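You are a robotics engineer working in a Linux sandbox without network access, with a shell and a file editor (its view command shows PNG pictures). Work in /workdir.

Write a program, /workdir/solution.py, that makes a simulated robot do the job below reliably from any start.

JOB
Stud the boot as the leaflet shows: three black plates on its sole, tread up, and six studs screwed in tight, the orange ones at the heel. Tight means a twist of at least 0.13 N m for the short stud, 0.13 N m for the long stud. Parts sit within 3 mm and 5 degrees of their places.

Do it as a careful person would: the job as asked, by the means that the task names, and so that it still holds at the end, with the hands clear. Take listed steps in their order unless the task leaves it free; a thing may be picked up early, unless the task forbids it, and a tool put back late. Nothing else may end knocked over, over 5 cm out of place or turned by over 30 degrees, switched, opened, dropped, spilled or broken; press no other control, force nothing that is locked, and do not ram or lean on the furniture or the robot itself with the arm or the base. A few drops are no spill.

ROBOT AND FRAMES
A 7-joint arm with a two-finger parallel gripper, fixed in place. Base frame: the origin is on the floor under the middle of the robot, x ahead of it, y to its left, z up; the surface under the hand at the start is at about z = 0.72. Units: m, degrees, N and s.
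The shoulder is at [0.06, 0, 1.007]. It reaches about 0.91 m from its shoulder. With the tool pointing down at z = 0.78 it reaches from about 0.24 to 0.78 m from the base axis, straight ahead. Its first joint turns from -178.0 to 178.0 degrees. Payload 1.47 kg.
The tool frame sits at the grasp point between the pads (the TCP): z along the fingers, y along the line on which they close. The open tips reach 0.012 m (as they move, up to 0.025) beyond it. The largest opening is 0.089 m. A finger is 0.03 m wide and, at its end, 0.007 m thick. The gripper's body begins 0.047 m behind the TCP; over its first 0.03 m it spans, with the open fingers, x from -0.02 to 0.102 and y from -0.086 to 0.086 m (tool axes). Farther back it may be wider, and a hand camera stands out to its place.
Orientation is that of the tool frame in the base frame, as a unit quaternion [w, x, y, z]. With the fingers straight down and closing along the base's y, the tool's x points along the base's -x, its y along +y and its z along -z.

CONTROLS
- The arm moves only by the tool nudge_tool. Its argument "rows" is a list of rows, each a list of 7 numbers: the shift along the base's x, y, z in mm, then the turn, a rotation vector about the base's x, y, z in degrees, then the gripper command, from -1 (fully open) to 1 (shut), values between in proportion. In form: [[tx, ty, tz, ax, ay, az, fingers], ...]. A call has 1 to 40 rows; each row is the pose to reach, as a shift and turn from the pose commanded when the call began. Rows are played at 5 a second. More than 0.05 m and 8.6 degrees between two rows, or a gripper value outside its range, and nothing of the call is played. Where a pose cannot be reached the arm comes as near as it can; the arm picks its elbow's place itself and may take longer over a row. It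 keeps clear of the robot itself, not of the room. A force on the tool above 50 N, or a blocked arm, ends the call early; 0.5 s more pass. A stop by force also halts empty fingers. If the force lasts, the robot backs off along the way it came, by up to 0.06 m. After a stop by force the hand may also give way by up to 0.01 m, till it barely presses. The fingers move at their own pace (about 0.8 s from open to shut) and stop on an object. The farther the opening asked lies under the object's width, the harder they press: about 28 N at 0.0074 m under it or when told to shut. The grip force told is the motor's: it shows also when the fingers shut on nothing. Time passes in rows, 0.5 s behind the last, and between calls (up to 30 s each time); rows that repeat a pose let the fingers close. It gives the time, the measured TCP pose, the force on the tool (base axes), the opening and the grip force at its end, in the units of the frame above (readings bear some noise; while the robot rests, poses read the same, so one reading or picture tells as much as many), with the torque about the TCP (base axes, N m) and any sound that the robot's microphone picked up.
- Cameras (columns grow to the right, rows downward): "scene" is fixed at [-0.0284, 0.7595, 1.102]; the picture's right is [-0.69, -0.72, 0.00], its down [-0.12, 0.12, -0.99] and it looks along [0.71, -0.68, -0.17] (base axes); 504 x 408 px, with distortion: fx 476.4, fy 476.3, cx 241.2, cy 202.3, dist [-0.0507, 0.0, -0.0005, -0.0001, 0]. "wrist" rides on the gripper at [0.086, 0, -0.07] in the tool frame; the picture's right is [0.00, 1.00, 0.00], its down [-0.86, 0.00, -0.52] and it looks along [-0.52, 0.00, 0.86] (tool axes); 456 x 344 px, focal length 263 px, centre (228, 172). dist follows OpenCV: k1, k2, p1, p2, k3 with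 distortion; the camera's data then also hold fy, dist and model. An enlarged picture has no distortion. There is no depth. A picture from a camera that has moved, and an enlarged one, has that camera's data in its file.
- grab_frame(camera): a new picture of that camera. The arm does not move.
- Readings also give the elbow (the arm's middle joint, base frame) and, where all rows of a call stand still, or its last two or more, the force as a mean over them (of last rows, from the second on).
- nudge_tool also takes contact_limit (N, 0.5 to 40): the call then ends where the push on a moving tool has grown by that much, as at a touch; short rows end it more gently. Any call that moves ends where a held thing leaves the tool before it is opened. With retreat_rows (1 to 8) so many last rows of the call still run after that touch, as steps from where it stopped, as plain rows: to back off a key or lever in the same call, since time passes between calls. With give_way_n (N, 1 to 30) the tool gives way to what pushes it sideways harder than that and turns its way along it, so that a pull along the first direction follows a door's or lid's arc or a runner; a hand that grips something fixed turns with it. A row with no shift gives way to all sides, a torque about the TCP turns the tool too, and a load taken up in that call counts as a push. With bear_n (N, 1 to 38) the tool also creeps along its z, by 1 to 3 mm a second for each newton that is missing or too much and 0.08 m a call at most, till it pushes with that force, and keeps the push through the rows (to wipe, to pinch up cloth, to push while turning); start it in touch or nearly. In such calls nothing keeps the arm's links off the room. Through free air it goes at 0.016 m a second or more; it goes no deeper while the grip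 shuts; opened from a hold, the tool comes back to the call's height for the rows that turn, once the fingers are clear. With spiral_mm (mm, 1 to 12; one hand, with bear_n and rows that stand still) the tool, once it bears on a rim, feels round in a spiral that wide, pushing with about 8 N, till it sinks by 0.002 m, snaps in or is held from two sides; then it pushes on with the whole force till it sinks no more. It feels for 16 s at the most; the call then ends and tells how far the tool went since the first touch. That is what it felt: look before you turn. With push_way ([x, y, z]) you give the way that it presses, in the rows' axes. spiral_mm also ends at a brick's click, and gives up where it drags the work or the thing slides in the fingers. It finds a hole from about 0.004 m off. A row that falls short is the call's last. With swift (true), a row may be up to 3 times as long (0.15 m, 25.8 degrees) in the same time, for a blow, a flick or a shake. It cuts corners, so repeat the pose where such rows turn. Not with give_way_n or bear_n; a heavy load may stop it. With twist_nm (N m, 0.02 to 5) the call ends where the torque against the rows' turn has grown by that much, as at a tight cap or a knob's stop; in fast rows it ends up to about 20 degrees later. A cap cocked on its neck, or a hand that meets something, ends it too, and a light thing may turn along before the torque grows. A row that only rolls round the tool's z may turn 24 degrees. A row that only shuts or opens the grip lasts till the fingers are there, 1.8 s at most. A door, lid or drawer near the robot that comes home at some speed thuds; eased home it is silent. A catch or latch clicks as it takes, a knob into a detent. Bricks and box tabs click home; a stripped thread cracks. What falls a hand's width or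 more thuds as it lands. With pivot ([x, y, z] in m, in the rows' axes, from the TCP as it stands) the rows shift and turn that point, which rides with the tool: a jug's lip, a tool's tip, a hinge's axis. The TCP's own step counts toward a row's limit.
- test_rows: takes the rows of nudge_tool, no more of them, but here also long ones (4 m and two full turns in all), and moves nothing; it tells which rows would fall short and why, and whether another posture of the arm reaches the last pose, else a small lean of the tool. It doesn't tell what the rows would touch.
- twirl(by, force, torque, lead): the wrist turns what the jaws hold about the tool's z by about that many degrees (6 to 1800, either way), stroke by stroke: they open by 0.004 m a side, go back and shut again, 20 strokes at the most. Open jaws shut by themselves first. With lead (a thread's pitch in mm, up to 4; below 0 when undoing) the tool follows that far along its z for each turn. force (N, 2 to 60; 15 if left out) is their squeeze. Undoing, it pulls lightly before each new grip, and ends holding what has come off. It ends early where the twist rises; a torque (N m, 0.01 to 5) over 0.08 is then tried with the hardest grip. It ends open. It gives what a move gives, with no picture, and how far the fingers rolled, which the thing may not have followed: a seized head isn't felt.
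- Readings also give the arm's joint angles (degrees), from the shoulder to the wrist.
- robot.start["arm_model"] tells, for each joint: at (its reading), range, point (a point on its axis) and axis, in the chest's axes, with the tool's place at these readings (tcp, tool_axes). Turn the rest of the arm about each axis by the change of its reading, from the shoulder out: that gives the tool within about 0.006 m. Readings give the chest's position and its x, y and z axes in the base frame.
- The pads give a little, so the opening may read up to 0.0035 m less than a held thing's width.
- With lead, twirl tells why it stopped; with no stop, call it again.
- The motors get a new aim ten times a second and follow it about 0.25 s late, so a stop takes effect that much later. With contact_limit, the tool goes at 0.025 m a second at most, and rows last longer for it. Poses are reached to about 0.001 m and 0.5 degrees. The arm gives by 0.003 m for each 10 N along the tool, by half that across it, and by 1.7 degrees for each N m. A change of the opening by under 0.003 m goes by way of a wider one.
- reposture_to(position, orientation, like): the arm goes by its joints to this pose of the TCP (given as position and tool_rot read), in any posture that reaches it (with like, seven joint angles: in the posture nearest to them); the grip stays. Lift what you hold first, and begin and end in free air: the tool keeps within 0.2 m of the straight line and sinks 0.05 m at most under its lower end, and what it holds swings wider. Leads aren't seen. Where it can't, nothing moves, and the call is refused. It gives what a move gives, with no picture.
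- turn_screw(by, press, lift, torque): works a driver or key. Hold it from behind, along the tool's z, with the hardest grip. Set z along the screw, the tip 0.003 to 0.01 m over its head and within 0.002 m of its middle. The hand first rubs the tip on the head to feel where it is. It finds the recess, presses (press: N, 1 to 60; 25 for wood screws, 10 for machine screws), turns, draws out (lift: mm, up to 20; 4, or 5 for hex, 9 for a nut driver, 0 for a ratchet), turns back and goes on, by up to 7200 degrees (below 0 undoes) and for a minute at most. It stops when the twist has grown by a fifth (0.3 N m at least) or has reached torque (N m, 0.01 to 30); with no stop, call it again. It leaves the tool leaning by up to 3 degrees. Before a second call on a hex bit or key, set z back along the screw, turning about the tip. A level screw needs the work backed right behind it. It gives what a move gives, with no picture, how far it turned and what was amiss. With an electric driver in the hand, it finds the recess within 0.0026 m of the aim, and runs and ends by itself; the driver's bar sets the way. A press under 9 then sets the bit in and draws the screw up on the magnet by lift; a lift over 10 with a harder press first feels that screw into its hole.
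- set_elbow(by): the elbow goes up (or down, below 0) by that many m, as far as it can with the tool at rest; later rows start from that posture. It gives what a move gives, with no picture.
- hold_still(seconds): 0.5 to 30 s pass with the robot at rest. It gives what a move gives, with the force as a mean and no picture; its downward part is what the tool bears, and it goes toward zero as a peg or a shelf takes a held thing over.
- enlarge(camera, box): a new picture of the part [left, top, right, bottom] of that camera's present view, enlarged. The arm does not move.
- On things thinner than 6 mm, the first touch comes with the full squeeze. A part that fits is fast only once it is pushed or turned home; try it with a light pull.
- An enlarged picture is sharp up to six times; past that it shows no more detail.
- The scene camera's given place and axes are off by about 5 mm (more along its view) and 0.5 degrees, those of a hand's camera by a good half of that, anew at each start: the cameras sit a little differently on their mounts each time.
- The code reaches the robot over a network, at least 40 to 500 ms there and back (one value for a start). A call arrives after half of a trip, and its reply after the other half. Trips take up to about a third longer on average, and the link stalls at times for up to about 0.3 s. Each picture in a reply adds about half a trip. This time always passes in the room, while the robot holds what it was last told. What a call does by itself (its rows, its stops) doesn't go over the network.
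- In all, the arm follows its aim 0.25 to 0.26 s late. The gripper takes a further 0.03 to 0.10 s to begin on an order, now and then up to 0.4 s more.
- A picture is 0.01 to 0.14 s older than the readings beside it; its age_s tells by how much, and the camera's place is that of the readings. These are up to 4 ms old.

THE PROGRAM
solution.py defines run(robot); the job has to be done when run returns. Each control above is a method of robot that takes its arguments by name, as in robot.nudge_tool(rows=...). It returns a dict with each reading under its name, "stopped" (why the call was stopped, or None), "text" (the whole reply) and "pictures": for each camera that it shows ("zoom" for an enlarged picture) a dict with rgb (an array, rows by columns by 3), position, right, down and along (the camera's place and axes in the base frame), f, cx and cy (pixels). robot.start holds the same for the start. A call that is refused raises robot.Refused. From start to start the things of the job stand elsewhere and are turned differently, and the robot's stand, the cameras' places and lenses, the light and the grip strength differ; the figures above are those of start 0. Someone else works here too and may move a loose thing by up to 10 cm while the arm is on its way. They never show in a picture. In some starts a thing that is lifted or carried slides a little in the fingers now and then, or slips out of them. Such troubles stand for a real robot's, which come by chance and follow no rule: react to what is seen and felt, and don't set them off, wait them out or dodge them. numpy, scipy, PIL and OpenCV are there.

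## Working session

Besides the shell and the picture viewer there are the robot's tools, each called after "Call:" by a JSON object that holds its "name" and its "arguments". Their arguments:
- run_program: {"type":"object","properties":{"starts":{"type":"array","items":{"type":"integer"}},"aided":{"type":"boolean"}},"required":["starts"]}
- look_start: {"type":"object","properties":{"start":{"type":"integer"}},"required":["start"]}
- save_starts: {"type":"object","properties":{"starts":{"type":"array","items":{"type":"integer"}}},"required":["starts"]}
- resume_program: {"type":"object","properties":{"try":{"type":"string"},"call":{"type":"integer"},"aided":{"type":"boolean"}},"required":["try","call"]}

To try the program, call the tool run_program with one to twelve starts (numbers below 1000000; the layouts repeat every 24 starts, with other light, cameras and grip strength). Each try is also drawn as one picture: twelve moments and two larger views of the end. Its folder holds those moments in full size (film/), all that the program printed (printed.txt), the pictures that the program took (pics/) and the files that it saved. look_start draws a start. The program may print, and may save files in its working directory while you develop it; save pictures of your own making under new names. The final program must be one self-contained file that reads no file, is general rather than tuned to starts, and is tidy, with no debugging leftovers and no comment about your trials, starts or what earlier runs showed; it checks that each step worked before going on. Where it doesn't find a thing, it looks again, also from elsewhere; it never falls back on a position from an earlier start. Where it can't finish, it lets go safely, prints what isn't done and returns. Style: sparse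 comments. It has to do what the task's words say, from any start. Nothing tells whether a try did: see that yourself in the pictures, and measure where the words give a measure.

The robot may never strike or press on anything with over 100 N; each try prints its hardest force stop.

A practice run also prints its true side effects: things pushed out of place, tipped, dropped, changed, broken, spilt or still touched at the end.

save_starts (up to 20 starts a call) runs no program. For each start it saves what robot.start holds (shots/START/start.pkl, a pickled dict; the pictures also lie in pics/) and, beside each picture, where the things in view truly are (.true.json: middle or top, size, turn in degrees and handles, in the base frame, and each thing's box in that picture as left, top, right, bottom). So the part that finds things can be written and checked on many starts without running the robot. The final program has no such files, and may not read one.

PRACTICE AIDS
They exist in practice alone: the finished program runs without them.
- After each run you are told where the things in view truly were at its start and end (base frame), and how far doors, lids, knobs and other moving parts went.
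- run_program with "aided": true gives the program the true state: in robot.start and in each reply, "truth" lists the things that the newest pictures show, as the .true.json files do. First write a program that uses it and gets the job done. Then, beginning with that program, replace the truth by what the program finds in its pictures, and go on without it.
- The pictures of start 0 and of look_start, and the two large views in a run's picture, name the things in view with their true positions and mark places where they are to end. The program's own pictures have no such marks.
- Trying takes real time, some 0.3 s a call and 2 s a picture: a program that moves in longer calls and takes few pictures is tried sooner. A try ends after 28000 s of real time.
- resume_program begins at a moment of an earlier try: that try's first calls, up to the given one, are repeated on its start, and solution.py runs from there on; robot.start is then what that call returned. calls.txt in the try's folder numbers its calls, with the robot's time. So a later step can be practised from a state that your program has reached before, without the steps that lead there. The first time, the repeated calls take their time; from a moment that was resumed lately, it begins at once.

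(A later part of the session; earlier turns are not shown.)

```bash
cd /workdir; cat src/g_grips.py
```

```text
def pad_places(part):
    """Yields where pads can press: closing directions, middle, reach to a pad, half size of the patch, a rating."""
    shape = part.shape
    if shape in STUDS:
        yield heading([0, 60, 120]), HEX_HEIGHT / 2 * Z, HEX_FLAT * Y, (0.004, 0.0036), 1.0
        yield heading([30, 90, 150]), HEX_HEIGHT / 2 * Z, 1.155 * HEX_FLAT * Y, (0, 0.0036), 0.7
        yield [Z], shape.middle, (shape.top + SHANK) / 2 * Y, (0, 0.001), 0.45
        return
    for axis, half, rating in ((Y, shape.half[1], 1.0), (X, shape.half[0], 0.7)):
        yield [axis], shape.middle, half * Y, (0.011, 0.003), rating
        # A propped plate can also be pinched by two edges, with the hand less tilted than it is.
        tilt = np.degrees(np.arcsin(axis @ part.pose.R[2]))
        for roll in np.arange(5, abs(tilt) + 10, 5) * np.sign(tilt) * -1 if abs(tilt) > 5 else ():
            closing = turn(roll * np.cross(axis, Z)) @ axis
            edge = turn(-roll * X) @ (half * Y + np.sign(roll) * shape.middle)
            yield [closing], shape.middle, edge, (0.011, 0.001), 0.6 * rating


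def grips_for(part):
    """Yields sets of grips from above: width, the part's poses in the tool frame, their hold, their direction."""
    up, stud = part.pose.R[2], part.shape in STUDS
    for closings, middle, reach, patch, rating in pad_places(part):
        axes, patches, width = [], [], 2 * reach[1]
        for closing in closings:
            upright = X if closing[2] == 1 else unit(Z - closing[2] * closing)
            spread = np.array([a * patch[0] * np.cross(closing, upright) + (b * patch[1] - abs(reach[2])) * upright
                               for a, b in itertools.product(np.linspace(-1, 1, 5), repeat=2)])
            for z in turn(np.outer(np.arange(0, 360, 5), closing)) @ -upright:
                if z @ up < -0.55 and abs(closing @ up) < 0.45:
                    axes += [[np.cross(y, z), y, z] for y in (closing, -closing)]
                    patches += [spread, spread]
        if not axes or width > FULL_OPEN - 0.005:
            continue
        places = np.array([[x * MM, 0, tip_reach(width) - depth * MM - abs(reach[2])]
                           for x in range(-14, 15, 2) for depth in np.arange(-3.5, 8)])
        direction, place = np.indices((len(axes), len(places))).reshape(2, -1)
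        x, _, z = np.moveaxis(places[place, None] + (patches @ np.swapaxes(axes, 1, 2))[direction], -1, 0)
        hold = np.minimum((0.015 - np.abs(x)) / 0.002, np.sqrt((tip_reach(width) - z).clip(0) / 0.004))
        hold = hold.clip(0, 1).mean(1) ** (1 if stud else 0.5)
        direction, place, hold = (v[hold > 0.35] for v in (direction, place, hold))
        R = np.array(axes)[direction]
        yield width, Pose(places[place] - R @ middle, R), rating * hold.clip(max=0.8), direction


def slant(grip):
    """The angle between the part's z and the way back up the fingers, positive toward the camera."""
    return np.degrees(np.arctan2(grip.R[..., 0, 2], -grip.R[..., 2, 2]))


def lowest(points, lean):
    """The height of the lowest of these tool-frame points when the hand leans so."""
    a = np.radians(lean)[..., None]
    return (points[..., 0] * np.sin(a) - points[..., 2] * np.cos(a)).min(-1)


def finger_height(width, lean):
    return lowest(corners(hand_boxes(width)[0]), lean)


def ready_to_screw(grip, slack=0.0):
    """Whether a stud sits square in the middle of the fingertips, gripped across its flats."""
    proud = grip.p[..., 2] - tip_reach(2 * HEX_FLAT)
    return ((np.abs(grip.p[..., 0]) < 0.0003 + slack * MM) & (np.abs(slant(grip)) < 0.5 + 2 * slack)
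            & (proud > (0.7 - slack) * MM) & (proud < (2.3 + 3.2 * slack) * MM)
            & (np.abs(wrap(6 * bearing(grip.R[..., 1, :]))) < 6 + 60 * slack))


def into_hole(grip, width, steepest=74, least=0.0018):
    """Standing a stud in a hole: the hand's lean, the height of the stud's origin over the rim, and a cost."""
    lean = np.clip(slant(grip), -35, steepest)
    left = np.radians(np.abs(slant(grip) - lean))
    height = np.maximum(HEX_FLAT * np.sin(left) + 0.0002,
                        lowest(grip.p[..., None, :], lean) - finger_height(width, lean) + 0.0008)
    depth = SHANK * np.cos(left) - height
    possible = (depth > least) & (np.abs(grip.R[..., 1, 2]) < 0.1)
    return lean, height, np.where(possible, (SHANK - depth) / 0.003 + np.abs(lean) / 150, np.inf)


def onto_ground(shape, grip, width):
    """Laying a part down: the hand's lean, the TCP's height over the ground, and a cost."""
    rest = shape.lying * np.sign(slant(grip))
    lean = np.where(np.abs(grip.R[..., 1, 2]) > 0.9, 0.0, np.clip(slant(grip) - rest, -40, 55))
    left = np.abs(np.degrees(np.arccos(lowest(grip.R[..., None, :, 2], lean).clip(-1, 1))) - shape.lying)
    part = lowest(grip.p[..., None, :] + shape.hull[::3] @ grip.inv().R, lean)
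    height = -np.minimum(part - 0.0003, finger_height(width, lean) - 0.001)
    return lean, height, (height + part) / 0.003 + left / 15 + np.abs(lean) / 60


def short_of_sole(grip, width):
    """How far a plate is still above the sole when the fingertips can go no lower."""
    tips = np.concatenate([corners(box) for box in hand_boxes(width, 0.003)[:2]])
    return (0.0008 - ((tips - grip.p[..., None, :]) * grip.R[..., None, :, 2]).sum(-1).min(-1)).clip(0)


def outlook(shape, grips, width):
    """The cost of what has to follow each grip."""
    if shape in STUDS:
        direct = np.minimum(np.where(ready_to_screw(grips), 0, np.inf), 5 + into_hole(grips, width)[2])
    else:
        short = short_of_sole(grips, width)
        direct = np.where(short < 0.003, np.abs(grips.p[:, 0]) / 0.03 + np.abs(short - 0.0022) / 0.003, np.inf)
    return np.minimum(direct, 10 + onto_ground(shape, grips, width)[2])


@dataclass(eq=False)
class Grasp:
    """How to take a part: its pose in the tool frame, its width, the fingers' play and the way in."""

    shape: Shape
    grip: Pose
    width: float
    play: float = 0.0
    way: Approach = None
    cost: float = 0.0
    setbacks: int = 0

    def boxes(self):
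        """The hand with the part in it."""
        points = self.grip @ self.shape.hull
        return np.concatenate([hand_boxes(self.width), [[points.min(0), points.max(0)]]])


def plan_grasp(planner, part, now):
    """The best way to take a part, or None."""
    options, sets = [], list(grips_for(part))
    for play, doubt, penalty in ((0.0045, 0.0015, 0), (0.002, 0, 2.5)):
        obstacles = planner.station.obstacles(but=part) + doubt * np.array([[-1, -1, 0], [1, 1, 0]])
        close = obstacles[box_distance(planner.station.boot.inv() @ part.middle, obstacles) < 0.07]
        for width, grips, hold, direction in sets:
            tools, boxes = part.pose @ grips.inv(), hand_boxes(width, min(play, (FULL_OPEN - width) / 2))
            costs = outlook(part.shape, grips, width) + penalty + 5 * (0.8 - hold) + 4 * (1 + tools.R[:, 2, 2])
            costs[separation(planner.station.boot.inv() @ tools, boxes[:2], close) < 0.0009] = np.inf
            order = np.argsort(costs)
            best = order[np.unique(direction[order], return_index=True)[1]]
            options += [(cost, Grasp(part.shape, grips[best[k]], width, play, None, cost), q, boxes, obstacles)
                        for k, q, cost in planner.ranked(tools[best], costs[best], boxes, obstacles, 0.0008, now)]
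    fallback = None
    for _, grasp, q, boxes, obstacles in sorted(options, key=lambda option: option[0])[:40]:
        grasp.way = planner.approach(part.pose @ grasp.grip.inv(), q, boxes, obstacles, 0.05)
        if grasp.way and (part.shape in STUDS or plan_seat(planner, grasp, q, part)):
            return grasp
        fallback = fallback or grasp.way and grasp
    return fallback


def plan_release(planner, grasp, tools, costs, now, but=None, distance=0.04):
    """The best way in to one of these poses, with room to open the fingers there."""
    boxes, obstacles = hand_boxes(grasp.width, min(0.003, (FULL_OPEN - grasp.width) / 2)), planner.station.obstacles(but)
    for k, q, _ in planner.ranked(tools, costs, boxes, obstacles, 0.0002, now)[:12]:
        way = planner.approach(tools[k], q, boxes, obstacles, distance)
        if way:
            return way
    return None


def plan_seat(planner, grasp, now, but=None):
    short = short_of_sole(grasp.grip, grasp.width)
    if short > 0.005 or abs(grasp.grip.R[1, 2]) > 0.07:
        return None
    seat = planner.station.seat(grasp.shape).shifted(short * Z)
    tools = stacked([twin @ grasp.grip.inv() for twin in grasp.shape.twins(seat)])
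    return plan_release(planner, grasp, tools, np.zeros(len(tools.p)), now, but)


def plan_socket(planner, grasp, now, ring):
    if not ready_to_screw(grasp.grip, 1.0):
        return None
    R = hand(bearing(ring) + np.array([0, -30, 30, -60, 60]))
    tools = Pose(ring + (PLATE_TOP - RING + SHANK) * Z - R @ grasp.grip.p, R)
    return plan_release(planner, grasp, tools, np.arange(5.0), now, distance=0.03)


def free_room(station, spots):
    """How far each spot lies from the nearest loose part."""
    return np.min([np.linalg.norm(spots - part.middle, axis=-1) for part in station.parts] + [1 + 0 * spots[..., 0]], 0)


def plan_hole(planner, grasp, now):
    """A way to stand a stud in a free hole of the block."""
    if grasp.shape not in STUDS:
        return None
    hole, yaw = np.indices((len(HOLES), 24)).reshape(2, -1)
    holes = planner.station.holes()[hole]
    costs = 10 * np.hypot(*holes.T[:2]) + np.where(free_room(planner.station, holes) > 0.027, 0, np.inf)
    for steepest in (74, 70, 66):
        lean, height, cost = into_hole(grasp.grip, grasp.width, steepest, 0.0014)
        if np.isfinite(cost):
            R = hand(15.0 * yaw, lean)
            axis = R @ grasp.grip.R[:, 2]
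            origins = holes + axis * ((height / axis[:, 2] + SHANK) / 2)[:, None] * [1, 1, 0] + height * Z
            way = plan_release(planner, grasp, Pose(origins - R @ grasp.grip.p, R), costs, now)
            if way:
                return way
    return None


def plan_ground(planner, grasp, now):
    """A way to lay a part down in the open, on the robot's side of the boot."""
    station, here = planner.station, planner.chain.forward(now)[0].p
    lean, height, _ = onto_ground(grasp.shape, grasp.grip, grasp.width)
    spots = station.boot @ np.array([[-0.21, y, 0] for y in np.arange(-0.32, 0.33, 0.08)])
    spot, yaw = np.indices((len(spots), 24)).reshape(2, -1)
    R, spots = hand(15.0 * yaw, lean), spots[spot]
    tools = Pose(spots - (R @ (grasp.grip @ grasp.shape.middle)) * [1, 1, 0] + height * Z, R)
    inward = -(R @ grasp.grip.R[:, 2] * unit(spots * [1, 1, 0])).sum(1)
    costs = 5 * np.linalg.norm(spots - here, axis=1) + inward + np.where(free_room(station, spots) > 0.075, 0, np.inf)
    return plan_release(planner, grasp, tools, costs, now)
```

```bash
cd /workdir; cat src/i_job.py
```

```text
STEPS = (*PLATES, *range(len(SOCKETS)))
PITCH, DOWN = 1.0, 0.0015
TIGHT, SNUG, AMPLE = 0.13, 0.2, 0.26
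VANTAGES = np.array([(-0.02, -0.28, MAT), (-0.16, -0.26, MAT), (-0.02, 0.26, MAT), (-0.2, 0, MAT),
                     (0.14, -0.05, MAT), (-0.2, 0.28, MAT), (0.1, -0.33, MAT), (0, 0, SOLE)])
# Views of the sockets: yaw, lean, distance, and the slope at which the camera sees them.
SOCKET_VIEWS = ((0, 25, 0.19, (0, -0.16)), (0, 31, 0.26, (0.3, -0.3)), (0, 31, 0.26, (-0.3, -0.3)),
                (0, 0, 0.18, (0, -0.16)), (95, 0, 0.2, (0, -0.25)), (45, 15, 0.2, (0, -0.25)),
                (-45, 15, 0.2, (0, -0.25)), (-95, 0, 0.2, (0, -0.25)))


class Job:
    def __init__(self, robot):
        self.arm, self.chain, self.refused = Arm(robot), Chain(robot.start), robot.Refused
        self.station = self.planner = self.held = self.way = self.down = None
        self.calibrated, self.doubted = False, set()
        self.fitted, self.twists, self.lost_at = {}, {}, {}

    # Getting about

    def boxes(self):
        return self.held.boxes() if self.held else hand_boxes(self.arm.width)

    def swing_to(self, posture, pose=None, splits=2):
        """Goes to a posture by the joints, in shorter legs where the robot finds no way."""
        there = self.arm.reposture(pose or self.chain.forward(posture)[0], posture)
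        self.check_hold()
        if there or self.arm.stopped or not splits:
            return there
        halfway = (self.arm.q + posture) / 2
        return self.swing_to(halfway, None, splits - 1) and self.swing_to(posture, pose, splits - 1)

    def travel(self, posture, pose):
        """Goes through free air to a pose; where there is no way, it first draws farther back."""
        arm = self.arm
        self.back_out()
        for _ in range(3):
            stops = self.planner.route(arm.q, posture, self.boxes())
            if stops and all(map(self.swing_to, stops[:-1])) and self.swing_to(posture, pose):
                arm.move(pose, rest=1)
                return
            away = self.planner.approach(arm.tool, arm.q, self.boxes(), self.station.obstacles(), 0.07)
            log("   no way", arm.q.round(), posture.round(), bool(stops), bool(away))  # DEV
            arm.move(away.standoff if away else arm.aim.shifted(0.03 * Z), contact_limit=8)
        raise Failed("there is no clear way")

    def travel_to(self, way):
        self.planner.failed.append(way.goal)
        self.travel(way.posture, way.standoff)
        self.planner.failed.pop()

    def back_out(self):
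        """Leaves a work pose the way the hand came."""
        way, self.way = self.way, None
        if way:
            self.arm.shift(max(way.above.p[2] - self.arm.tool.p[2], 0.004) * Z, step=0.006, rest=0)
            self.arm.move(way.standoff)

    def come_near(self, way):
        self.way = way
        if self.arm.aim.gap(way.standoff)[0] > 0.002:
            self.arm.move(way.standoff, rest=0)
        return self.arm.move(way.above, rest=0, contact_limit=8)

    def go_in(self, way, short):
        """Comes to rest `short` above the goal."""
        near = way.goal.shifted(short * Z)
        if self.come_near(way):
            self.arm.settle(near, step=0.004, contact_limit=5)
        self.check_hold()
        if self.arm.tool.gap(near)[0] > 0.0025:
            self.planner.failed.append(way.goal)
            raise Failed("the hand met something on its way in")

    def stands_at(self, way):
        distance, degrees = self.arm.tool.gap(way.standoff)
        return distance < 0.025 and degrees < 12

    def view_from(self, tools, costs):
        """Goes to the best of these poses that can be reached; returns whether there is one."""
        options = self.planner.ranked(tools, costs, self.boxes(), self.station.obstacles(), 0.015, self.arm.q)
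        for k, posture, _ in options[:2]:
            with contextlib.suppress(Failed):
                self.travel(posture, tools[k])
                return True
        return False

    def look_down_at(self, point, distance):
        yaw, lean = np.array(list(itertools.product((0, -25, 25), (31, 40, 50, 60))), float).T
        tools = self.arm.viewing(point, hand(bearing(point) / 2 + yaw, lean), distance)
        return self.view_from(tools, np.abs(yaw) / 20 + lean / 8)

    # Finding things

    def set_station(self, boot):
        self.station = Station(boot)
        self.planner = Planner(self.chain, self.station)

    def find_station(self):
        for x, y, z in ((0.4, 0.08, 1.2), (0.36, -0.1, 1.24), (0.36, 0.26, 1.24), (0.28, 0.08, 1.28)):
            pose = Pose(np.array([[x, y, z]]), hand(np.zeros(1), 40))
            self.arm.reposture(pose[0], self.chain.postures(pose)[0][0])
            self.arm.move(self.arm.aim, rest=1)
            board, whole = find_board(self.arm.look())
            if whole:
                break
        else:
            raise Failed("the board was not found")
        self.set_station(board if board.R[0, 0] > 0 else board.turned(180 * Z))
        middle, boot = board.p + RING * Z, None
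        for distance in (0.28, 0.22, 0.34):
            if not boot and self.look_down_at(middle, distance):
                boot = find_boot(self.arm.look(middle, 0.11), self.station.boot)
        if not boot:
            raise Failed("the boot's sockets were not found")
        self.set_station(boot)
        middle, views = (boot @ SOCKETS).mean(0), []
        for yaw, lean, distance, slope in SOCKET_VIEWS:
            if self.view_from(self.arm.viewing(middle, hand([yaw], lean), distance, slope), np.zeros(1)):
                views.append(self.arm.look(middle, 0.115 if abs(yaw) > 30 else 0.09))
        self.arm.eye, boot = calibrate(views, self.arm.eye, boot)
        log("boot", boot.p.round(4), bearing(boot.R[:, 0]).round(2), len(views))  # DEV
        self.set_station(boot)
        self.measure_block()
        self.calibrated = True

    def measure_block(self):
        block = self.station.block
        if self.look_down_at(block.p, 0.22):
            view = self.arm.look(block.p, 0.1)
            pose = refine(view, BLOCK, block, np.eye(3), [2, 2, 0.1, 0.1, 0.1, 1])
            log("block", ((pose.p - block.p) / MM).round(1), np.round(agreement(view, BLOCK, pose), 2))  # DEV
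            if agreement(view, BLOCK, pose)[1] > 0.6:
                self.station.block = pose

    def loose(self, *shapes):
        return [part for part in self.station.parts if part.shape in shapes and part not in self.fitted.values()]

    def forget(self, parts):
        self.station.parts = [part for part in self.station.parts if part not in parts]

    def inspect(self, shapes, near, within, earlier=None):
        """Looks closely at a place and notes the loose part that rests there."""
        radius = within + (0.02 if shapes[0] in STUDS else 0.05)
        seen = identify(self.arm.look(near, radius), self.station, shapes, near, within, earlier)
        log("  inspect", rel(self, near), seen and (seen.shape.name, round(seen.tilt), rel(self, seen.middle), round(bearing(seen.pose.R[:, 0]))))  # DEV
        self.forget([earlier])
        if not seen or any(map(seen.overlaps, self.fitted.values())):
            return None
        self.forget(list(filter(seen.overlaps, self.station.parts)))
        self.station.parts.append(seen)
        return seen

    def all_known(self, kind):
        return sum(part.shape in kind for part in self.station.parts) >= len(SOCKETS if kind is STUDS else PLATES)

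    def scan_table(self, kind, place):
        spots, size = (stud_spots, 0.018) if kind is STUDS else (plate_spots, 0.025)
        if self.look_down_at(place, 0.38):
            for spot in spots(self.arm.look(), self.station)[:12]:
                if not self.all_known(kind) and all(np.linalg.norm(spot - p.middle) > size for p in self.loose(*kind)):
                    self.inspect(kind, spot, size)

    def scan_sole(self, shape, place):
        if self.look_down_at(place, 0.25):
            for x, y in itertools.product((-0.025, 0.025), np.arange(-0.125, 0.13, 0.05)):
                if not self.loose(shape):
                    self.inspect([shape], self.station.boot @ np.array([x, y, PLATE_TOP + 0.005]), 0.028)

    def search(self, shape):
        """Looks from one place after another until a loose part of this shape is known."""
        kind, places = STUDS if shape in STUDS else PLATES, self.station.boot @ VANTAGES
        likely = self.lost_at.pop(shape, places[0 if kind is STUDS else 2])
        self.back_out()
        self.arm.grip(FULL_OPEN)
        self.forget(self.loose(*kind))
        for visit, k in enumerate(np.argsort(np.linalg.norm((places - likely) * [1, 1, 2], axis=1))):
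            if VANTAGES[k, 2] == SOLE:
                self.scan_sole(shape, places[k])
            else:
                self.scan_table(kind, places[k])
            if self.loose(shape) and (visit or self.all_known(kind)):
                return
        raise Failed(f"no {shape.name} was found", 4)

    # Taking and carrying

    def check_hold(self):
        if self.held and self.arm.width < self.held.width - 0.006:
            shape, self.held = self.held.shape, None
            self.lost_at[shape] = self.arm.tool.p
            raise Failed(f"the {shape.name} slipped out")

    def take(self, shape):
        """Picks up a part of this shape."""
        part, fresh = None, False
        for _ in range(6):
            if not self.loose(shape):
                self.search(shape)
            plans = [(plan_grasp(self.planner, p, self.arm.q), p) for p in ([part] if part else self.loose(shape))]
            plans = [plan for plan in plans if plan[0]]
            if not plans:
                self.forget(self.loose(shape))
                raise Failed(f"no {shape.name} can be gripped", 3)
            grasp, part = min(plans, key=lambda plan: plan[0].cost)
            log(f" grasp {shape.name} t{part.tilt:.0f}", rel(self, part.middle), f"cost {grasp.cost:.1f} w{grasp.width / MM:.0f} play {grasp.play / MM} slant {slant(grasp.grip):.0f} lean {angle(grasp.way.goal.R[:, 2], -Z):.0f} z {(grasp.grip.p[2] - tip_reach(grasp.width)) / MM:.1f}", grasp.way.posture.round())  # DEV
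            if fresh and self.stands_at(grasp.way):
                return self.close_on(part, grasp)
            self.back_out()
            self.arm.grip(grasp.width + 2 * grasp.play)
            self.travel_to(grasp.way)
            self.lost_at[shape] = part.middle
            part, fresh = self.inspect([shape], part.middle, 0.012, part), True
        raise Failed(f"the {shape.name} could not be lined up", 3)

    def close_on(self, part, grasp):
        arm = self.arm
        if abs(arm.opening - min(grasp.width + 2 * grasp.play, FULL_OPEN)) > MM:
            arm.grip(grasp.width + 2 * grasp.play)
        self.forget([part])
        self.go_in(grasp.way, 0.002)
        arm.shift(-0.002 * Z, contact_limit=5)
        grasp.grip = grasp.grip.shifted((arm.tool.inv() @ part.pose.p - grasp.grip.p) * [1, 0, 1])
        arm.grip(0)
        log("   at grasp", ((arm.tool.p - grasp.way.goal.p) / MM).round(1), "width", arm.width)  # DEV
        if abs(arm.width - grasp.width) > 0.004:
            arm.grip(grasp.width + 2 * grasp.play)
            raise Failed(f"the fingers did not close on the {part.shape.name}")
        self.held, self.down = grasp, -arm.tool.R[2]
        self.back_out()
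        self.see_grip()

    def see_grip(self):
        """Sees how the part now sits in the fingers."""
        self.check_hold()
        held, tool = self.held, self.arm.tool
        expected = tool @ held.grip
        view = self.arm.look(expected @ held.shape.middle, 0.022 if held.shape in STUDS else 0.05)
        pose = find_in_hand(view, held.shape, expected, (-Z, tool.R @ self.down))
        log("  in hand", pose and (((tool.inv() @ pose).p - held.grip.p) / MM).round(1), pose and turn_of((tool.inv() @ pose).R @ held.grip.R.T).round(1), pose and np.round(agreement(view, held.shape, pose), 2), self.arm.width)  # DEV
        self.down = -tool.R[2]
        if pose:
            held.grip = tool.inv() @ pose
        else:
            held.setbacks += 1

    def carry(self, *aims):
        """Puts the part in the first place that suits its grip; failing the aims, where it can be taken anew.

        An aim is a planner for the way, what to do at its end, and how many setbacks rule it out.
        """
        held = self.held
        for plan, action, most in (*aims, (plan_hole, self.stand_in_hole, 4), (plan_ground, self.lay_down, np.inf)):
            for tries in range(5):
                way = held.setbacks < most and plan(self.planner, held, self.arm.q)
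                if not way:
                    break
                log(" carry", action.__name__, rel(self, way.goal.p), round(angle(way.goal.R[:, 2], -Z)), way.posture.round())  # DEV
                if tries and self.stands_at(way):
                    return action(way)
                self.travel_to(way)
                self.see_grip()
        raise Failed(f"there is no place for the {held.shape.name}")

    def let_go(self, play):
        """Opens and backs out; returns the part's shape and where it was left."""
        held, self.held = self.held, None
        middle = self.lost_at[held.shape] = self.arm.tool @ (held.grip @ held.shape.middle)
        self.arm.grip(held.width + 2 * play)
        self.back_out()
        return held.shape, middle

    def lower_into(self, way, depth, push):
        """Lowers the part by `depth` into its place, feeling round if it meets a rim; returns whether it went in."""
        inside = way.goal.p[2] + max(0.35 * depth, 0.001)
        self.go_in(way, depth + 0.0015)
        self.arm.shift(-(depth + 0.002) * Z, step=0.0015, rest=1, contact_limit=push)
        log("   lowered", ((self.arm.tool.p - way.goal.p) / MM).round(1), "of", round(depth / MM, 1))  # DEV
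        self.check_hold()
        if self.arm.tool.p[2] > inside:
            self.arm.feel_round(push - 2)
            log("   felt", ((self.arm.tool.p - way.goal.p) / MM).round(1))  # DEV
            self.check_hold()
        return self.arm.tool.p[2] < inside

    # Putting down

    def stand_in_hole(self, way):
        foot = ((way.goal @ self.held.grip) @ self.held.shape.hull)[:, 2].min()
        if not self.lower_into(way, self.station.holes()[0, 2] - foot, 7):
            raise Failed("the stud does not enter the block")
        shape, middle = self.let_go(0.0035)
        self.inspect([shape], middle, 0.015)

    def lay_down(self, way):
        if self.come_near(way):
            self.arm.move(way.goal.shifted(-MM * Z), step=0.0015, contact_limit=3)
        self.check_hold()
        shape, middle = self.let_go(0.005)
        self.inspect([shape], middle, 0.02)

    # The steps

    def seated(self, plate):
        seat = self.station.seat(plate)
        view = self.arm.look(seat.p, 0.05)
        pose = refine(view, plate, seat, np.eye(3), [1.5, 1.5, 1.5, 2, 2, 2])
        distance, degrees = pose.gap(seat)
        log("  seated?", plate.name, ((pose.p - seat.p) / MM).round(1), turn_of(pose.R @ seat.R.T).round(1), np.round(agreement(view, plate, pose), 2))  # DEV
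        return agreement(view, plate, pose)[1] > 0.55 and distance < 0.0025 and degrees < 4

    def note_fitted(self, step, shape, pose):
        self.fitted[step] = Sighting(shape, pose)
        self.station.parts.append(self.fitted[step])

    def fit_plate(self, plate):
        place = self.station.seat(plate)

        def seat(way):
            if not self.lower_into(way, RING - SOLE + MM - short_of_sole(self.held.grip, self.held.width), 10):
                raise Failed(f"the {plate.name} does not go over its sockets")
            self.let_go(0.003)
            if not self.seated(plate):
                self.inspect([plate], place @ plate.middle, 0.03)
                raise Failed(f"the {plate.name} does not lie flat on the sole")
            self.note_fitted(plate, plate, place)

        if self.held and self.held.shape is not plate:
            self.carry()
        if not self.held and plate in self.doubted and self.look_down_at(place.p, 0.2) and self.seated(plate):
            return self.note_fitted(plate, plate, place)
        if not self.held:
            self.take(plate)
        self.carry((plan_seat, seat, 3))

    def stud_height(self, shape, socket):
        """How far the stud in a socket stands proud of its plate, or None if none stands there."""
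        view = self.arm.look(socket + 0.008 * Z, 0.025)

        def score(pose):
            return agreement(view, shape, pose)[0]

        starts = [Pose(socket + height * MM * Z, turn(roll * Z)) for height in range(8) for roll in range(0, 60, 10)]
        pose = max((refine(view, shape, start, np.eye(3), [0.15, 0.15, 2, 0.5, 0.5, 8])
                    for start in sorted(starts, key=score)[-4:]), key=score)
        log("  stud", ((pose.p - socket) / MM).round(1), np.round(agreement(view, shape, pose), 2))  # DEV
        return pose.p[2] - socket[2] if agreement(view, shape, pose)[1] > 0.5 else None

    def centre_over(self, socket, height, back=0):
        # Fingertips that brush the plate's tread feel like a tight stud, so they are kept well above it.
        point = socket + (height + 0.0043 + tip_reach(2 * HEX_FLAT)) * Z
        self.arm.settle(Pose(point, hand(bearing(self.arm.tool.R[:, 0]) + back)), contact_limit=5)

    def stroke(self):
        """Turns a stud on slowly till the fingers start to ride over its corners; returns the twist that it bore."""
        arm, twists = self.arm, []
        arm.grip(0)
        while len(twists) < 4 or (len(twists) < 24 and arm.width < 2 * HEX_FLAT + 0.0012):
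            arm.move(arm.aim.turned(-1.5 * Z), rest=1)
            twists.append(arm.twist)
        log("   stroke", np.round(twists, 2), arm.width, arm.reply["grip_force"], round(bearing(arm.tool.R[:, 0]), 1))  # DEV
        arm.grip(2 * HEX_FLAT + 0.009)
        return np.convolve(twists, np.full(4, 0.25), "valid").max()

    def screw_in(self, shape, socket):
        """Turns a stud that stands in its socket; returns the twist that it bears, or None if it won't go down."""
        arm, heights, twist = self.arm, [SHANK - MM], 0.0
        while twist < 0.08 and (len(heights) < 4 or heights[-1] < min(heights[:-3]) - 0.0004):
            rolled = arm.twirl(by=640, lead=PITCH, torque=SNUG)
            if arm.width < 2 * HEX_FLAT:
                raise Failed(f"the {shape.name} fell out of its socket")
            resists, seen = "torque" in arm.stopped, self.stud_height(shape, socket)
            heights.append(max(heights[-1] - rolled / 360 * PITCH * MM, 0) if seen is None else seen)
            self.centre_over(socket, max(heights[-1], MM))
            if resists and heights[-1] < DOWN:
                twist = self.stroke()
        if heights[-1] >= DOWN:
            return None
        for _ in range(2):
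            if twist < AMPLE:
                self.centre_over(socket, 0, back=9)
                twist = max(twist, self.stroke())
        log("  twists", np.round([twist], 3), stud_yaw(self.arm, socket))  # DEV
        return twist

    def check_plate(self, plate):
        """A plate that no stud holds yet may have been disturbed."""
        if plate not in self.doubted and not self.seated(plate):
            self.doubted.add(plate)
            self.forget([self.fitted.pop(plate)])
            raise Failed(f"the {plate.name} seems to have left its place")

    def socket_drift(self, ring):
        """How far a socket has moved. Slight drift is left out, so that the grip doesn't walk the boot away."""
        seen = find_ring(self.arm.look(ring, 0.03), ring, 0.006)
        log("   ring", seen is not None and ((seen - ring) / MM).round(2))  # DEV
        return 0 * Z if seen is None else unit(seen - ring) * max(np.linalg.norm(seen - ring) - 0.0005, 0)

    def fit_stud(self, index):
        arm, shape = self.arm, LONG if index < 2 else SHORT
        ring = self.station.boot @ SOCKETS[index]

        def screw(way):
            if index % 2 == 0:
                self.check_plate(PLATES[index // 2])
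            drift = self.socket_drift(ring)
            way, socket = way.shifted(drift), ring + drift + (PLATE_TOP - RING) * Z
            self.go_in(way, 0.0035)
            arm.move(arm.aim.shifted((way.goal.p[2] - arm.tool.p[2] - 0.0025) * Z), 0.001, 1, contact_limit=3)
            log("   touch", ((arm.tool.p - way.goal.p) / MM).round(1), stud_yaw(arm, socket))  # DEV
            self.check_hold()
            held, self.held, self.lost_at[shape] = self.held, None, socket
            self.twists[index] = self.screw_in(shape, socket)
            if self.twists[index] is None:
                arm.twirl(by=-1800, lead=-PITCH)
                arm.grip(0)
                held.grip = Pose((tip_reach(held.width) + 0.004) * Z, held.grip.R)
                self.held, held.setbacks = held, 2
                raise Failed(f"the {shape.name} did not screw in", 2)
            self.note_fitted(index, shape, Pose(socket, np.eye(3)))
            del self.lost_at[shape]

        if not self.held:
            self.take(shape)
        self.carry((functools.partial(plan_socket, ring=ring), screw, 3))

    def attempt(self, action, *arguments):
        """Tries something once; returns how much patience that took."""
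        try:
            self.back_out()
            action(*arguments)
        except (Failed, self.refused) as trouble:
            print("Trouble:", trouble)
            if self.held:
                self.held.setbacks += 1
            return 1 + getattr(trouble, "weight", 1)
        return 1

    def work(self):
        """Works at the first step that isn't done, for as long as there is patience left for it."""
        for _ in range(3):
            if not self.calibrated:
                self.attempt(self.find_station)
        patience = dict.fromkeys(STEPS, 24 if self.calibrated else 0)
        while len(self.fitted) < len(STEPS):
            step = next(step for step in STEPS if step not in self.fitted)
            if patience[step] <= 0:
                return
            patience[step] -= self.attempt(self.fit_plate if step in PLATES else self.fit_stud, step)

    def finish(self):
        """Leaves the hand empty and clear of the work."""
        if self.held:
            self.held.setbacks = 4
            self.attempt(self.carry)
        if self.held:
            self.arm.shift(-0.4 * Z, contact_limit=4)
            self.let_go(0.005)
            self.arm.shift(0.08 * Z)
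        if self.station:
            self.attempt(self.look_down_at, self.station.boot @ (SOLE * Z), 0.3)

    def report(self):
        for step in STEPS:
            name = step.name if step in PLATES else f"stud {step % 2 + 1} of the {PLATES[step // 2].name}"
            if step not in self.fitted:
                print(f"Not done: {name}.")
            elif step in PLATES:
                print(f"Done: {name}.")
            else:
                verdict = "Done" if self.twists[step] >= TIGHT else "Not tight"
                print(f"{verdict}: {name}, {self.twists[step]:.2f} N m.")


def run(robot):
    job = Job(robot)
    for phase in (job.work, job.finish):
        try:
            phase()
        except Exception as error:
            print("Stopped by an error:", repr(error))
            trace()  # DEV
    job.report()
```

```bash
cd /workdir; cat src/a_common.py src/b_view.py src/c_shapes.py
```

```text
"""Studs the boot: heel, ball and toe plate, then the long and the short studs."""
import contextlib
import functools
import itertools
from dataclasses import dataclass

import cv2
import numpy as np
from scipy.ndimage import median_filter
from scipy.optimize import least_squares
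from scipy.spatial.transform import Rotation

MM = 0.001
X, Y, Z = np.eye(3)
FULL_OPEN = 0.089

# The workstation in the boot's frame: y toward the heel, z up from the table.
TABLE_Z = 0.72
MAT, RISER, BLOCK_TOP, SOLE, PLATE_TOP, RING = 0.011, 0.021, 0.023, 0.177, 0.185, 0.1839
BOARD = np.array([0.145, 0.34])
HOLES = np.array([[x, y, BLOCK_TOP] for x in (-0.05, 0.012, 0.074) for y in (-0.272, -0.21)])
SOCKETS = np.array([[mid + side * half, y, RING] for mid, half, y in (
    (-0.0002, 0.0215, 0.1022), (-0.0002, 0.02405, -0.0181), (-0.0026, 0.028, -0.0685)) for side in (-1, 1)])

SHANK, SHANK_R, HEX_HEIGHT, HEX_FLAT = 0.006, 0.003, 0.009, 0.0085


class Failed(Exception):
    """A step that did not work. The weight tells how little a new attempt promises."""

    def __init__(self, what, weight=1):
        super().__init__(what)
        self.weight = weight


def unit(v):
    v = np.asarray(v, float)
    return v / np.maximum(np.linalg.norm(v, axis=-1, keepdims=True), 1e-12)


def turn(degrees):
    return Rotation.from_rotvec(np.array(degrees, float), degrees=True).as_matrix()


def turn_of(R):
    return Rotation.from_matrix(np.array(R)).as_rotvec(degrees=True)


def heading(degrees):
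    a = np.radians(degrees)
    return np.stack([np.cos(a), np.sin(a), 0 * a], -1)


def bearing(v):
    return np.degrees(np.arctan2(v[..., 1], v[..., 0]))


def angle(a, b):
    return np.degrees(np.arccos(np.clip(unit(a) @ unit(b), -1, 1)))


def wrap(degrees):
    return (degrees + 180) % 360 - 180


def hand(yaw, lean=0.0):
    """Tool axes: the camera's side faces `yaw`, and the fingers lean that way from straight down."""
    return turn(np.multiply.outer(yaw, Z)) @ turn(np.multiply.outer(lean, -Y)) @ np.diag([1.0, -1.0, -1.0])


@dataclass(eq=False)
class Pose:
    """A position and axes, or a stack of them."""

    p: np.ndarray
    R: np.ndarray

    def __matmul__(self, other):
        if isinstance(other, Pose):
            return Pose(self @ other.p, self.R @ other.R)
        return self.p + (self.R @ np.asarray(other)[..., None])[..., 0]

    def __getitem__(self, index):
        return Pose(self.p[index], self.R[index])

    def inv(self):
        back = np.swapaxes(self.R, -1, -2)
        return Pose(-(back @ self.p[..., None])[..., 0], back)

    def shifted(self, by):
        p = self.p + by
        return Pose(p, np.broadcast_to(self.R, p.shape + (3,)))

    def turned(self, degrees, about=None):
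        Q, about = turn(degrees), self.p if about is None else about
        return Pose(about + Q @ (self.p - about), Q @ self.R)

    def gap(self, other):
        """Distance and angle to another pose."""
        return np.linalg.norm(other.p - self.p), np.linalg.norm(turn_of(other.R @ self.R.T))


def stacked(poses):
    return Pose(np.array([pose.p for pose in poses]), np.array([pose.R for pose in poses]))


def tip_reach(width):
    """How far the fingertips stand beyond the TCP at this opening."""
    return np.sqrt(0.055 ** 2 - (width / 2 - 0.009035) ** 2) - 0.03004


def hand_boxes(width, play=0.0):
    """The hand as boxes (low, high corner) in the tool frame, fingertips first. Fingers sweep `play` outward."""
    y, tip = width / 2 + play, tip_reach(width)
    paired = [((-0.016, width / 2, tip - 0.041), (0.016, y + 0.007, tip)),
              ((-0.009, y + 0.007, tip - 0.042), (0.009, y + 0.013, tip - 0.009)),
              ((-0.015, y + 0.003, tip - 0.066), (0.015, y + 0.021, tip - 0.040)),
              ((-0.007, y + 0.015, tip - 0.072), (0.007, y + 0.034, tip - 0.050)),
              ((-0.007, 0.045, -0.085), (0.007, 0.057 + 0.67 * y, tip - 0.062))]
    boxes = [box for lo, hi in paired
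             for box in ((lo, hi), ((lo[0], -hi[1], lo[2]), (hi[0], -lo[1], hi[2])))]
    boxes += [((-0.026, -0.051, -0.08), (0.026, 0.051, -0.047)),
              ((-0.037, -0.051, -0.16), (0.037, 0.051, -0.08)),
              ((-0.045, -0.048, -0.29), (0.045, 0.048, -0.16)),
              ((-0.059, -0.018, -0.122), (-0.034, 0.018, -0.083)),
              ((0.072, -0.017, -0.104), (0.11, 0.017, -0.066)),
              ((0.035, -0.006, -0.13), (0.075, 0.006, -0.092))]
    return np.array(boxes)


def corners(box):
    return np.array(list(itertools.product(*np.transpose(box))))


class View:
    """A picture of the wrist camera. `eye` is the camera's pose in the tool frame."""

    def __init__(self, picture, tool, width, eye):
        self.rgb = picture["rgb"].astype(np.float32)
        self.size = np.array(self.rgb.shape[1::-1])
        self.f, self.centre = picture["f"], np.array([picture["cx"], picture["cy"]]) - 0.5
        self.tool, self.camera = tool, tool @ eye
        self.hidden = np.zeros(self.rgb.shape[:2], np.uint8)
        self.hide(tool, hand_boxes(width)[:8])
        self.field = None

    def hide(self, frame, boxes):
        for box in boxes:
            outline = cv2.convexHull(self.pixel(frame @ corners(box)).round().astype(np.int32))
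            cv2.fillConvexPoly(self.hidden, outline, 1)

    def pixel(self, points):
        d = (np.asarray(points) - self.camera.p) @ self.camera.R
        return self.centre + self.f * d[..., :2] / np.maximum(d[..., 2:], 0.01)

    def on_level(self, pixels, z):
        xy = (np.asarray(pixels, float) - self.centre) / self.f
        ray = np.concatenate([xy, np.ones_like(xy[..., :1])], -1) @ self.camera.R.T
        return self.camera.p + ray * (z - self.camera.p[2]) / ray[..., 2:]

    def scale(self, point):
        """Pixels per metre at a point."""
        return self.f / ((point - self.camera.p) @ self.camera.R[:, 2])

    def sample(self, image, pixels):
        flat = np.asarray(pixels, np.float32).reshape(-1, pixels.shape[-2], 2)
        out = cv2.remap(image, flat, None, cv2.INTER_LINEAR, borderMode=cv2.BORDER_REPLICATE)
        return out.reshape(pixels.shape[:-1] + image.shape[2:])

    def shows(self, pixels):
        inside = ((pixels > 1) & (pixels < self.size - 2)).all(-1)
        u, v = np.moveaxis(np.clip(pixels, 0, self.size - 1).astype(int), -1, 0)
        return inside & (self.hidden[v, u] == 0)

    def plan(self, middle, half, step, axes=np.eye(3)):
        """The level through `middle` seen from straight above: colours, points and where it shows."""
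        xs, ys = (np.arange(-round(h / step), round(h / step) + 1) * step for h in np.broadcast_to(half, 2))
        points = middle + np.stack(np.meshgrid(xs, ys, [0.0], indexing="ij"), -1)[:, :, 0] @ axes.T
        pixels = self.pixel(points)
        return self.sample(self.rgb, pixels), points, self.shows(pixels)

    def edges(self):
        """Edge direction as a doubled angle; its length nears 1 at a crisp edge and stays low in soft shadows."""
        if self.field is None:
            image = cv2.GaussianBlur(np.log(self.rgb + 25), (0, 0), 0.8)
            gx, gy = (cv2.Sobel(image, cv2.CV_32F, *d, scale=1 / 8) for d in ((1, 0), (0, 1)))
            xx, yy, xy = (gx * gx).mean(2), (gy * gy).mean(2), (gx * gy).mean(2)
            power = xx + yy + 1e-12
            smooth = (gx * cv2.GaussianBlur(gx, (0, 0), 2.0) + gy * cv2.GaussianBlur(gy, (0, 0), 2.0)).mean(2)
            crisp = np.clip(2.2 * (1 - smooth / power), 0, 1)
            floor = max(6 * np.median(power), 1e-4)
            self.field = np.dstack([xx - yy, 2 * xy]) * (crisp / (power + floor))[..., None]
        return self.field


def blueness(rgb):
    return (rgb[..., 2] - rgb[..., 0]) / (rgb[..., 2] + rgb[..., 0] + 10)


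def find_board(view):
    """The blue board's pose (either end may be the heel's) and whether all of it shows."""
    below = np.append(view.camera.p[:2], TABLE_Z + MAT)
    rgb, points, shows = view.plan(below, 0.7, 0.003)
    mask = cv2.morphologyEx(((blueness(rgb) > 0.02) & shows).astype(np.uint8), cv2.MORPH_OPEN, np.ones((3, 3)))
    count, labels, stats, _ = cv2.connectedComponentsWithStats(mask)
    best = None
    for k in np.nonzero(stats[1:, 4] * 0.003 ** 2 > 0.02)[0] + 1:
        middle, sides, yaw = cv2.minAreaRect(points[labels == k][:, :2].astype(np.float32))
        misfit = np.abs(np.sort(sides) - 2 * BOARD + 0.008).max()
        if best is None or misfit < best[0]:
            best = misfit, Pose(np.append(middle, TABLE_Z), turn((yaw + 90 * (sides[0] > sides[1])) * Z))
    return (None, False) if best is None else (best[1], best[0] < 0.025)


def ring_match(view, middle, half, step):
    """How well each point of a level matches the brass rim of a socket."""
    pad = round(0.008 / step)
    rgb, points, shows = view.plan(middle, np.add(half, pad * step), step)
    hue = (rgb[..., 1] - rgb[..., 2]) / (np.abs(rgb[..., 0] - rgb[..., 2]) + 10)
    brown = blueness(rgb) < -0.3
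    hue = np.clip(hue - np.median(hue[brown] if brown.any() else hue), 0, 0.14) * (blueness(rgb) < -0.15)
    radius = np.hypot(*np.mgrid[-pad:pad + 1, -pad:pad + 1]) * step
    rim = np.clip((0.0058 - radius) / 0.0004 + 0.5, 0, 1) * np.clip((radius - 0.0032) / 0.0004 + 0.5, 0, 1)
    match = cv2.matchTemplate(hue.astype(np.float32), rim.astype(np.float32), cv2.TM_CCOEFF_NORMED)
    whole = cv2.erode(shows.astype(np.uint8), (radius < 0.007).astype(np.uint8))[pad:-pad, pad:-pad]
    return np.nan_to_num(match) * whole, points[pad:-pad, pad:-pad]


def find_ring(view, near, within=0.008):
    """The middle of a socket's rim on the level of `near`, or None."""
    step = 0.0002
    match, points = ring_match(view, near, within, step)
    i, j = np.unravel_index(match.argmax(), match.shape)
    if match[i, j] < 0.55 or not (0 < i < len(match) - 1 and 0 < j < len(match) - 1):
        return None
    lines = match[i - 1:i + 2, j], match[i, j - 1:j + 2]
    if min(map(min, lines)) <= 0:
        return None
    return points[i, j] + step * np.array([(a - c) / (2 * (a + c - 2 * b) - 1e-9) for a, b, c in lines] + [0])


def find_boot(view, board):
    """The boot's frame from the pattern of its sockets, or None."""
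    step = 0.0005
    match, points = ring_match(view, board.p + RING * Z, 0.15, step)
    match = cv2.dilate(match, np.ones((5, 5)))
    shifts = np.stack(np.mgrid[-60:61, -60:61], -1).reshape(-1, 1, 2)
    best = 0.45, None
    for yaw in np.add.outer([0, 180], np.arange(-5, 5.1, 0.5)).ravel():
        R = turn(yaw * Z) @ board.R
        cells = shifts + np.round((SOCKETS @ R.T)[:, :2] / step).astype(int) + len(match) // 2
        score = match[cells[..., 0], cells[..., 1]].mean(1)
        if score.max() > best[0]:
            best = score.max(), Pose(board.p + np.append(shifts[score.argmax(), 0] * step, 0), R)
    return best[1]


def calibrate(views, eye, boot):
    """Fits the camera's pose on the hand and the boot's frame to the sockets in several views."""
    sightings = []
    for view in views:
        rings = [(k, find_ring(view, socket, 0.009)) for k, socket in enumerate(boot @ SOCKETS)]
        rings = [(k, view.pixel(ring)) for k, ring in rings if ring is not None]
        if len(rings) >= 3:
            sightings.append((view, *map(np.array, zip(*rings))))
    if len(sightings) < 4:
        raise Failed("the sockets show in too few views")

    def mounted(x):
        return eye @ Pose(x[:3] * MM, turn(x[3:6]))

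    def frame(x):
        return Pose(boot.p + x[6:9] * MM, turn(x[9] * Z) @ boot.R)

    def residuals(x):
        out = [x[:3] / 3, x[3:6] / 0.3, x[10:] / 0.15]
        for (view, which, pixels), wobble in zip(sightings, x[10:].reshape(-1, 3)):
            view.camera = view.tool.shifted(wobble * MM) @ mounted(x)
            error = view.pixel(frame(x) @ SOCKETS[which]) - pixels
            out.append(error.ravel() / view.scale(frame(x) @ (RING * Z)) / 0.0001)
        return np.concatenate(out)

    fit = least_squares(residuals, np.zeros(10 + 3 * len(sightings)), loss="soft_l1", f_scale=2)
    if np.median(np.abs(fit.fun[6:])) > 3:
        raise Failed("the views of the sockets do not agree")
    log("calibration", fit.x[:10].round(2), np.median(np.abs(fit.fun[6:])).round(2), np.abs(fit.x[10:]).max().round(2))  # DEV
    return mounted(fit.x), frame(fit.x)


def circle(radius, z, middle=(0.0, 0.0), span=(0, 360), spacing=0.0012):
    """Points on an arc about the z axis, and the steps between them."""
    n = max(3, round(radius * np.radians(span[1] - span[0]) / spacing))
    a = np.radians(span[0] + (np.arange(n) + 0.5) / n * (span[1] - span[0]))
    points = np.stack([middle[0] + radius * np.cos(a), middle[1] + radius * np.sin(a), np.full(n, z)], 1)
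    return points, np.stack([-np.sin(a), np.cos(a), 0 * a], 1) * radius * (a[1] - a[0])


def line(start, end, spacing=0.0012):
    along = np.subtract(end, start)
    n = max(2, round(np.linalg.norm(along) / spacing))
    return start + np.outer((np.arange(n) + 0.5) / n, along), np.tile(along / n, (n, 1))


def joined(curves):
    return tuple(np.concatenate(part) for part in zip(*curves))


class Shape:
    """A part's model. Subclasses give its edges, its solid and the ways it can rest."""

    DEPTHS = np.array([0.8, 1.6, 2.6, 4, 6, 8.5, 11.5, 15, 19]) * MM

    def outline(self, view, pose):
        """The edges that a camera sees: points (own frame), pixels, normals in the picture, lengths (m)."""
        eye = pose.inv() @ view.camera.p
        points, steps = self.edges(eye)
        behind = self.solid(points[:, None] + unit(eye - points)[:, None] * self.DEPTHS[:, None]).any(1)
        points, steps = points[~behind], steps[~behind]
        pixels = view.pixel(pose @ points)
        along = view.pixel(pose @ (points + steps)) - pixels
        return points, pixels, unit(along[:, ::-1] * [-1, 1]), np.linalg.norm(along, axis=1) / view.scale(pose.p)

    def resting(self, xy, R, level):
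        """The pose with these axes whose middle is over xy and whose lowest point is on a level."""
        shift = np.append(np.asarray(xy)[:2] - (R @ self.middle)[:2], level - (self.hull @ R[2]).min())
        return Pose(shift, R)

    def twins(self, pose):
        """The poses in which the part looks the same."""
        return [Pose(pose.p, pose.R @ turn(a * Z)) for a in range(0, 360, self.symmetry)]

    def like(self, pose, other):
        return min(self.twins(pose), key=lambda twin: twin.gap(other)[1])


class Stud(Shape):
    """Origin in the middle of the hexagon's underside, z toward the dome, x across flats."""

    symmetry = 60

    def __init__(self, name, top, tip_radius, orange, lying, tilts):
        self.name, self.top, self.orange, self.lying, self.tilts = name, top, orange, lying, (0, lying, *tilts, 180)
        self.middle = np.array([0, 0, (top - SHANK) / 2])
        self.cones = ((-SHANK + 0.0005, SHANK_R, 0, SHANK_R), (HEX_HEIGHT, 0.0081, top - 0.0006, tip_radius))
        corner = [HEX_FLAT / np.cos(np.pi / 6) * heading(30 + 60 * k) for k in range(7)]
        sides = [line(a + up * Z, b + up * Z) for a, b in zip(corner, corner[1:]) for up in (0, HEX_HEIGHT)]
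        sides += [line(a, a + HEX_HEIGHT * Z) for a in corner[:6]]
        rims = [circle(r, z) for z0, r0, z1, r1 in self.cones for z, r in ((z0, r0), (z1, r1))]
        self.fixed = joined(sides + rims)
        ends = [circle(SHANK_R - 0.0005, -SHANK)[0], circle(tip_radius - 0.001, top)[0]]
        self.hull = np.concatenate([self.fixed[0], *ends, corner, corner + HEX_HEIGHT * Z])
        self.flats = np.array([heading(60 * k) for k in range(3)])

    def edges(self, eye):
        curves = [self.fixed]
        for z0, r0, z1, r1 in self.cones:
            cosine = (r0 + (eye[2] - z0) * (r1 - r0) / (z1 - z0)) / (np.hypot(*eye[:2]) + 1e-9)
            for side in (-1, 1) if abs(cosine) < 1 else ():
                out = heading(bearing(eye) + side * np.degrees(np.arccos(cosine)))
                curves.append(line(r0 * out + z0 * Z, r1 * out + z1 * Z))
        return joined(curves)

    def solid(self, points, skin=0.0001):
        z, radius = points[..., 2], np.hypot(points[..., 0], points[..., 1])
        inside = (np.abs(points @ self.flats.T).max(-1) < HEX_FLAT - skin) & (z > skin) & (z < HEX_HEIGHT - skin)
        for z0, r0, z1, r1 in self.cones:
            inside |= (z > z0 + skin) & (z < z1 - skin) & (radius < r0 + (z - z0) * (r1 - r0) / (z1 - z0) - skin)
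        return inside

    def rests(self, propped):
        """Groups of axes in which the stud can lie, freely or propped: each group is one tilt at all headings."""
        return [[turn(yaw * Z) @ turn(tilt * Y) for yaw in np.arange(0, 360 if 0 < tilt < 180 else 60, 7.5)]
                for tilt in (range(15, 180, 15) if propped else self.tilts)]


class Slab(Shape):
    """A flat part with holes. Origin in the middle of its underside; `radii` round its -y and +y corners."""

    lying = 0

    def __init__(self, name, size, radii, holes, hole_radius):
        self.name, self.radii, self.hole_radius = name, radii, hole_radius
        self.symmetry = 180 if radii[0] == radii[1] else 360
        self.half, self.top = np.array(size[:2]) / 2, size[2]
        self.place = holes.mean(0) * [1, 1, 0]
        self.holes, self.middle = (holes - self.place)[:, :2], self.top / 2 * Z
        (x, y), curves = self.half, []
        for z in (0, self.top):
            for k, sign in enumerate(np.array([[1, 1], [-1, 1], [-1, -1], [1, -1]])):
                radius = radii[int(sign[1] > 0)]
                curves.append(circle(radius, z, sign * (self.half - radius), (90 * k, 90 * k + 90)))
            for side, radius in zip((-1, 1), radii):
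                curves.append(line([radius - x, side * y, z], [x - radius, side * y, z], 0.002))
                curves.append(line([side * x, radii[0] - y, z], [side * x, y - radii[1], z], 0.002))
            curves += [circle(hole_radius, z, hole) for hole in self.holes]
        self.fixed = joined(curves)
        self.hull = self.fixed[0]

    def edges(self, eye):
        return self.fixed

    def solid(self, points, skin=0.0001):
        radius = np.where(points[..., 1] > 0, self.radii[1], self.radii[0])
        beyond = np.maximum(np.abs(points[..., :2]) - self.half + radius[..., None], 0)
        to_hole = np.linalg.norm(points[..., None, :2] - self.holes, axis=-1).min(-1)
        return ((np.linalg.norm(beyond, axis=-1) < radius - skin) & (to_hole > self.hole_radius + skin)
                & (points[..., 2] > skin) & (points[..., 2] < self.top - skin))

    def rests(self, propped):
        tilts = [tilt * axis for tilt in (-36, -18, 18, 36) for axis in (X, Y)] if propped else [0 * X]
        return [[turn(yaw * Z) @ turn(tilt) for yaw in np.arange(0, self.symmetry, 4)] for tilt in tilts]


PLATES = (Slab("heel plate", (0.067, 0.046, 0.008), (0.004, 0.018), SOCKETS[0:2], 0.00685),
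          Slab("ball plate", (0.082, 0.038, 0.008), (0.009, 0.009), SOCKETS[2:4], 0.00685),
          Slab("toe plate", (0.092, 0.038, 0.008), (0.009, 0.009), SOCKETS[4:6], 0.00685))
BLOCK = Slab("block", (0.164, 0.101, BLOCK_TOP - MAT), (0.0005, 0.0005), HOLES, 0.00365)
LONG = Stud("long stud", 0.0217, 0.0054, True, 103, (45,))
SHORT = Stud("short stud", 0.016, 0.006, False, 90, (45, 111))
STUDS = (LONG, SHORT)
```

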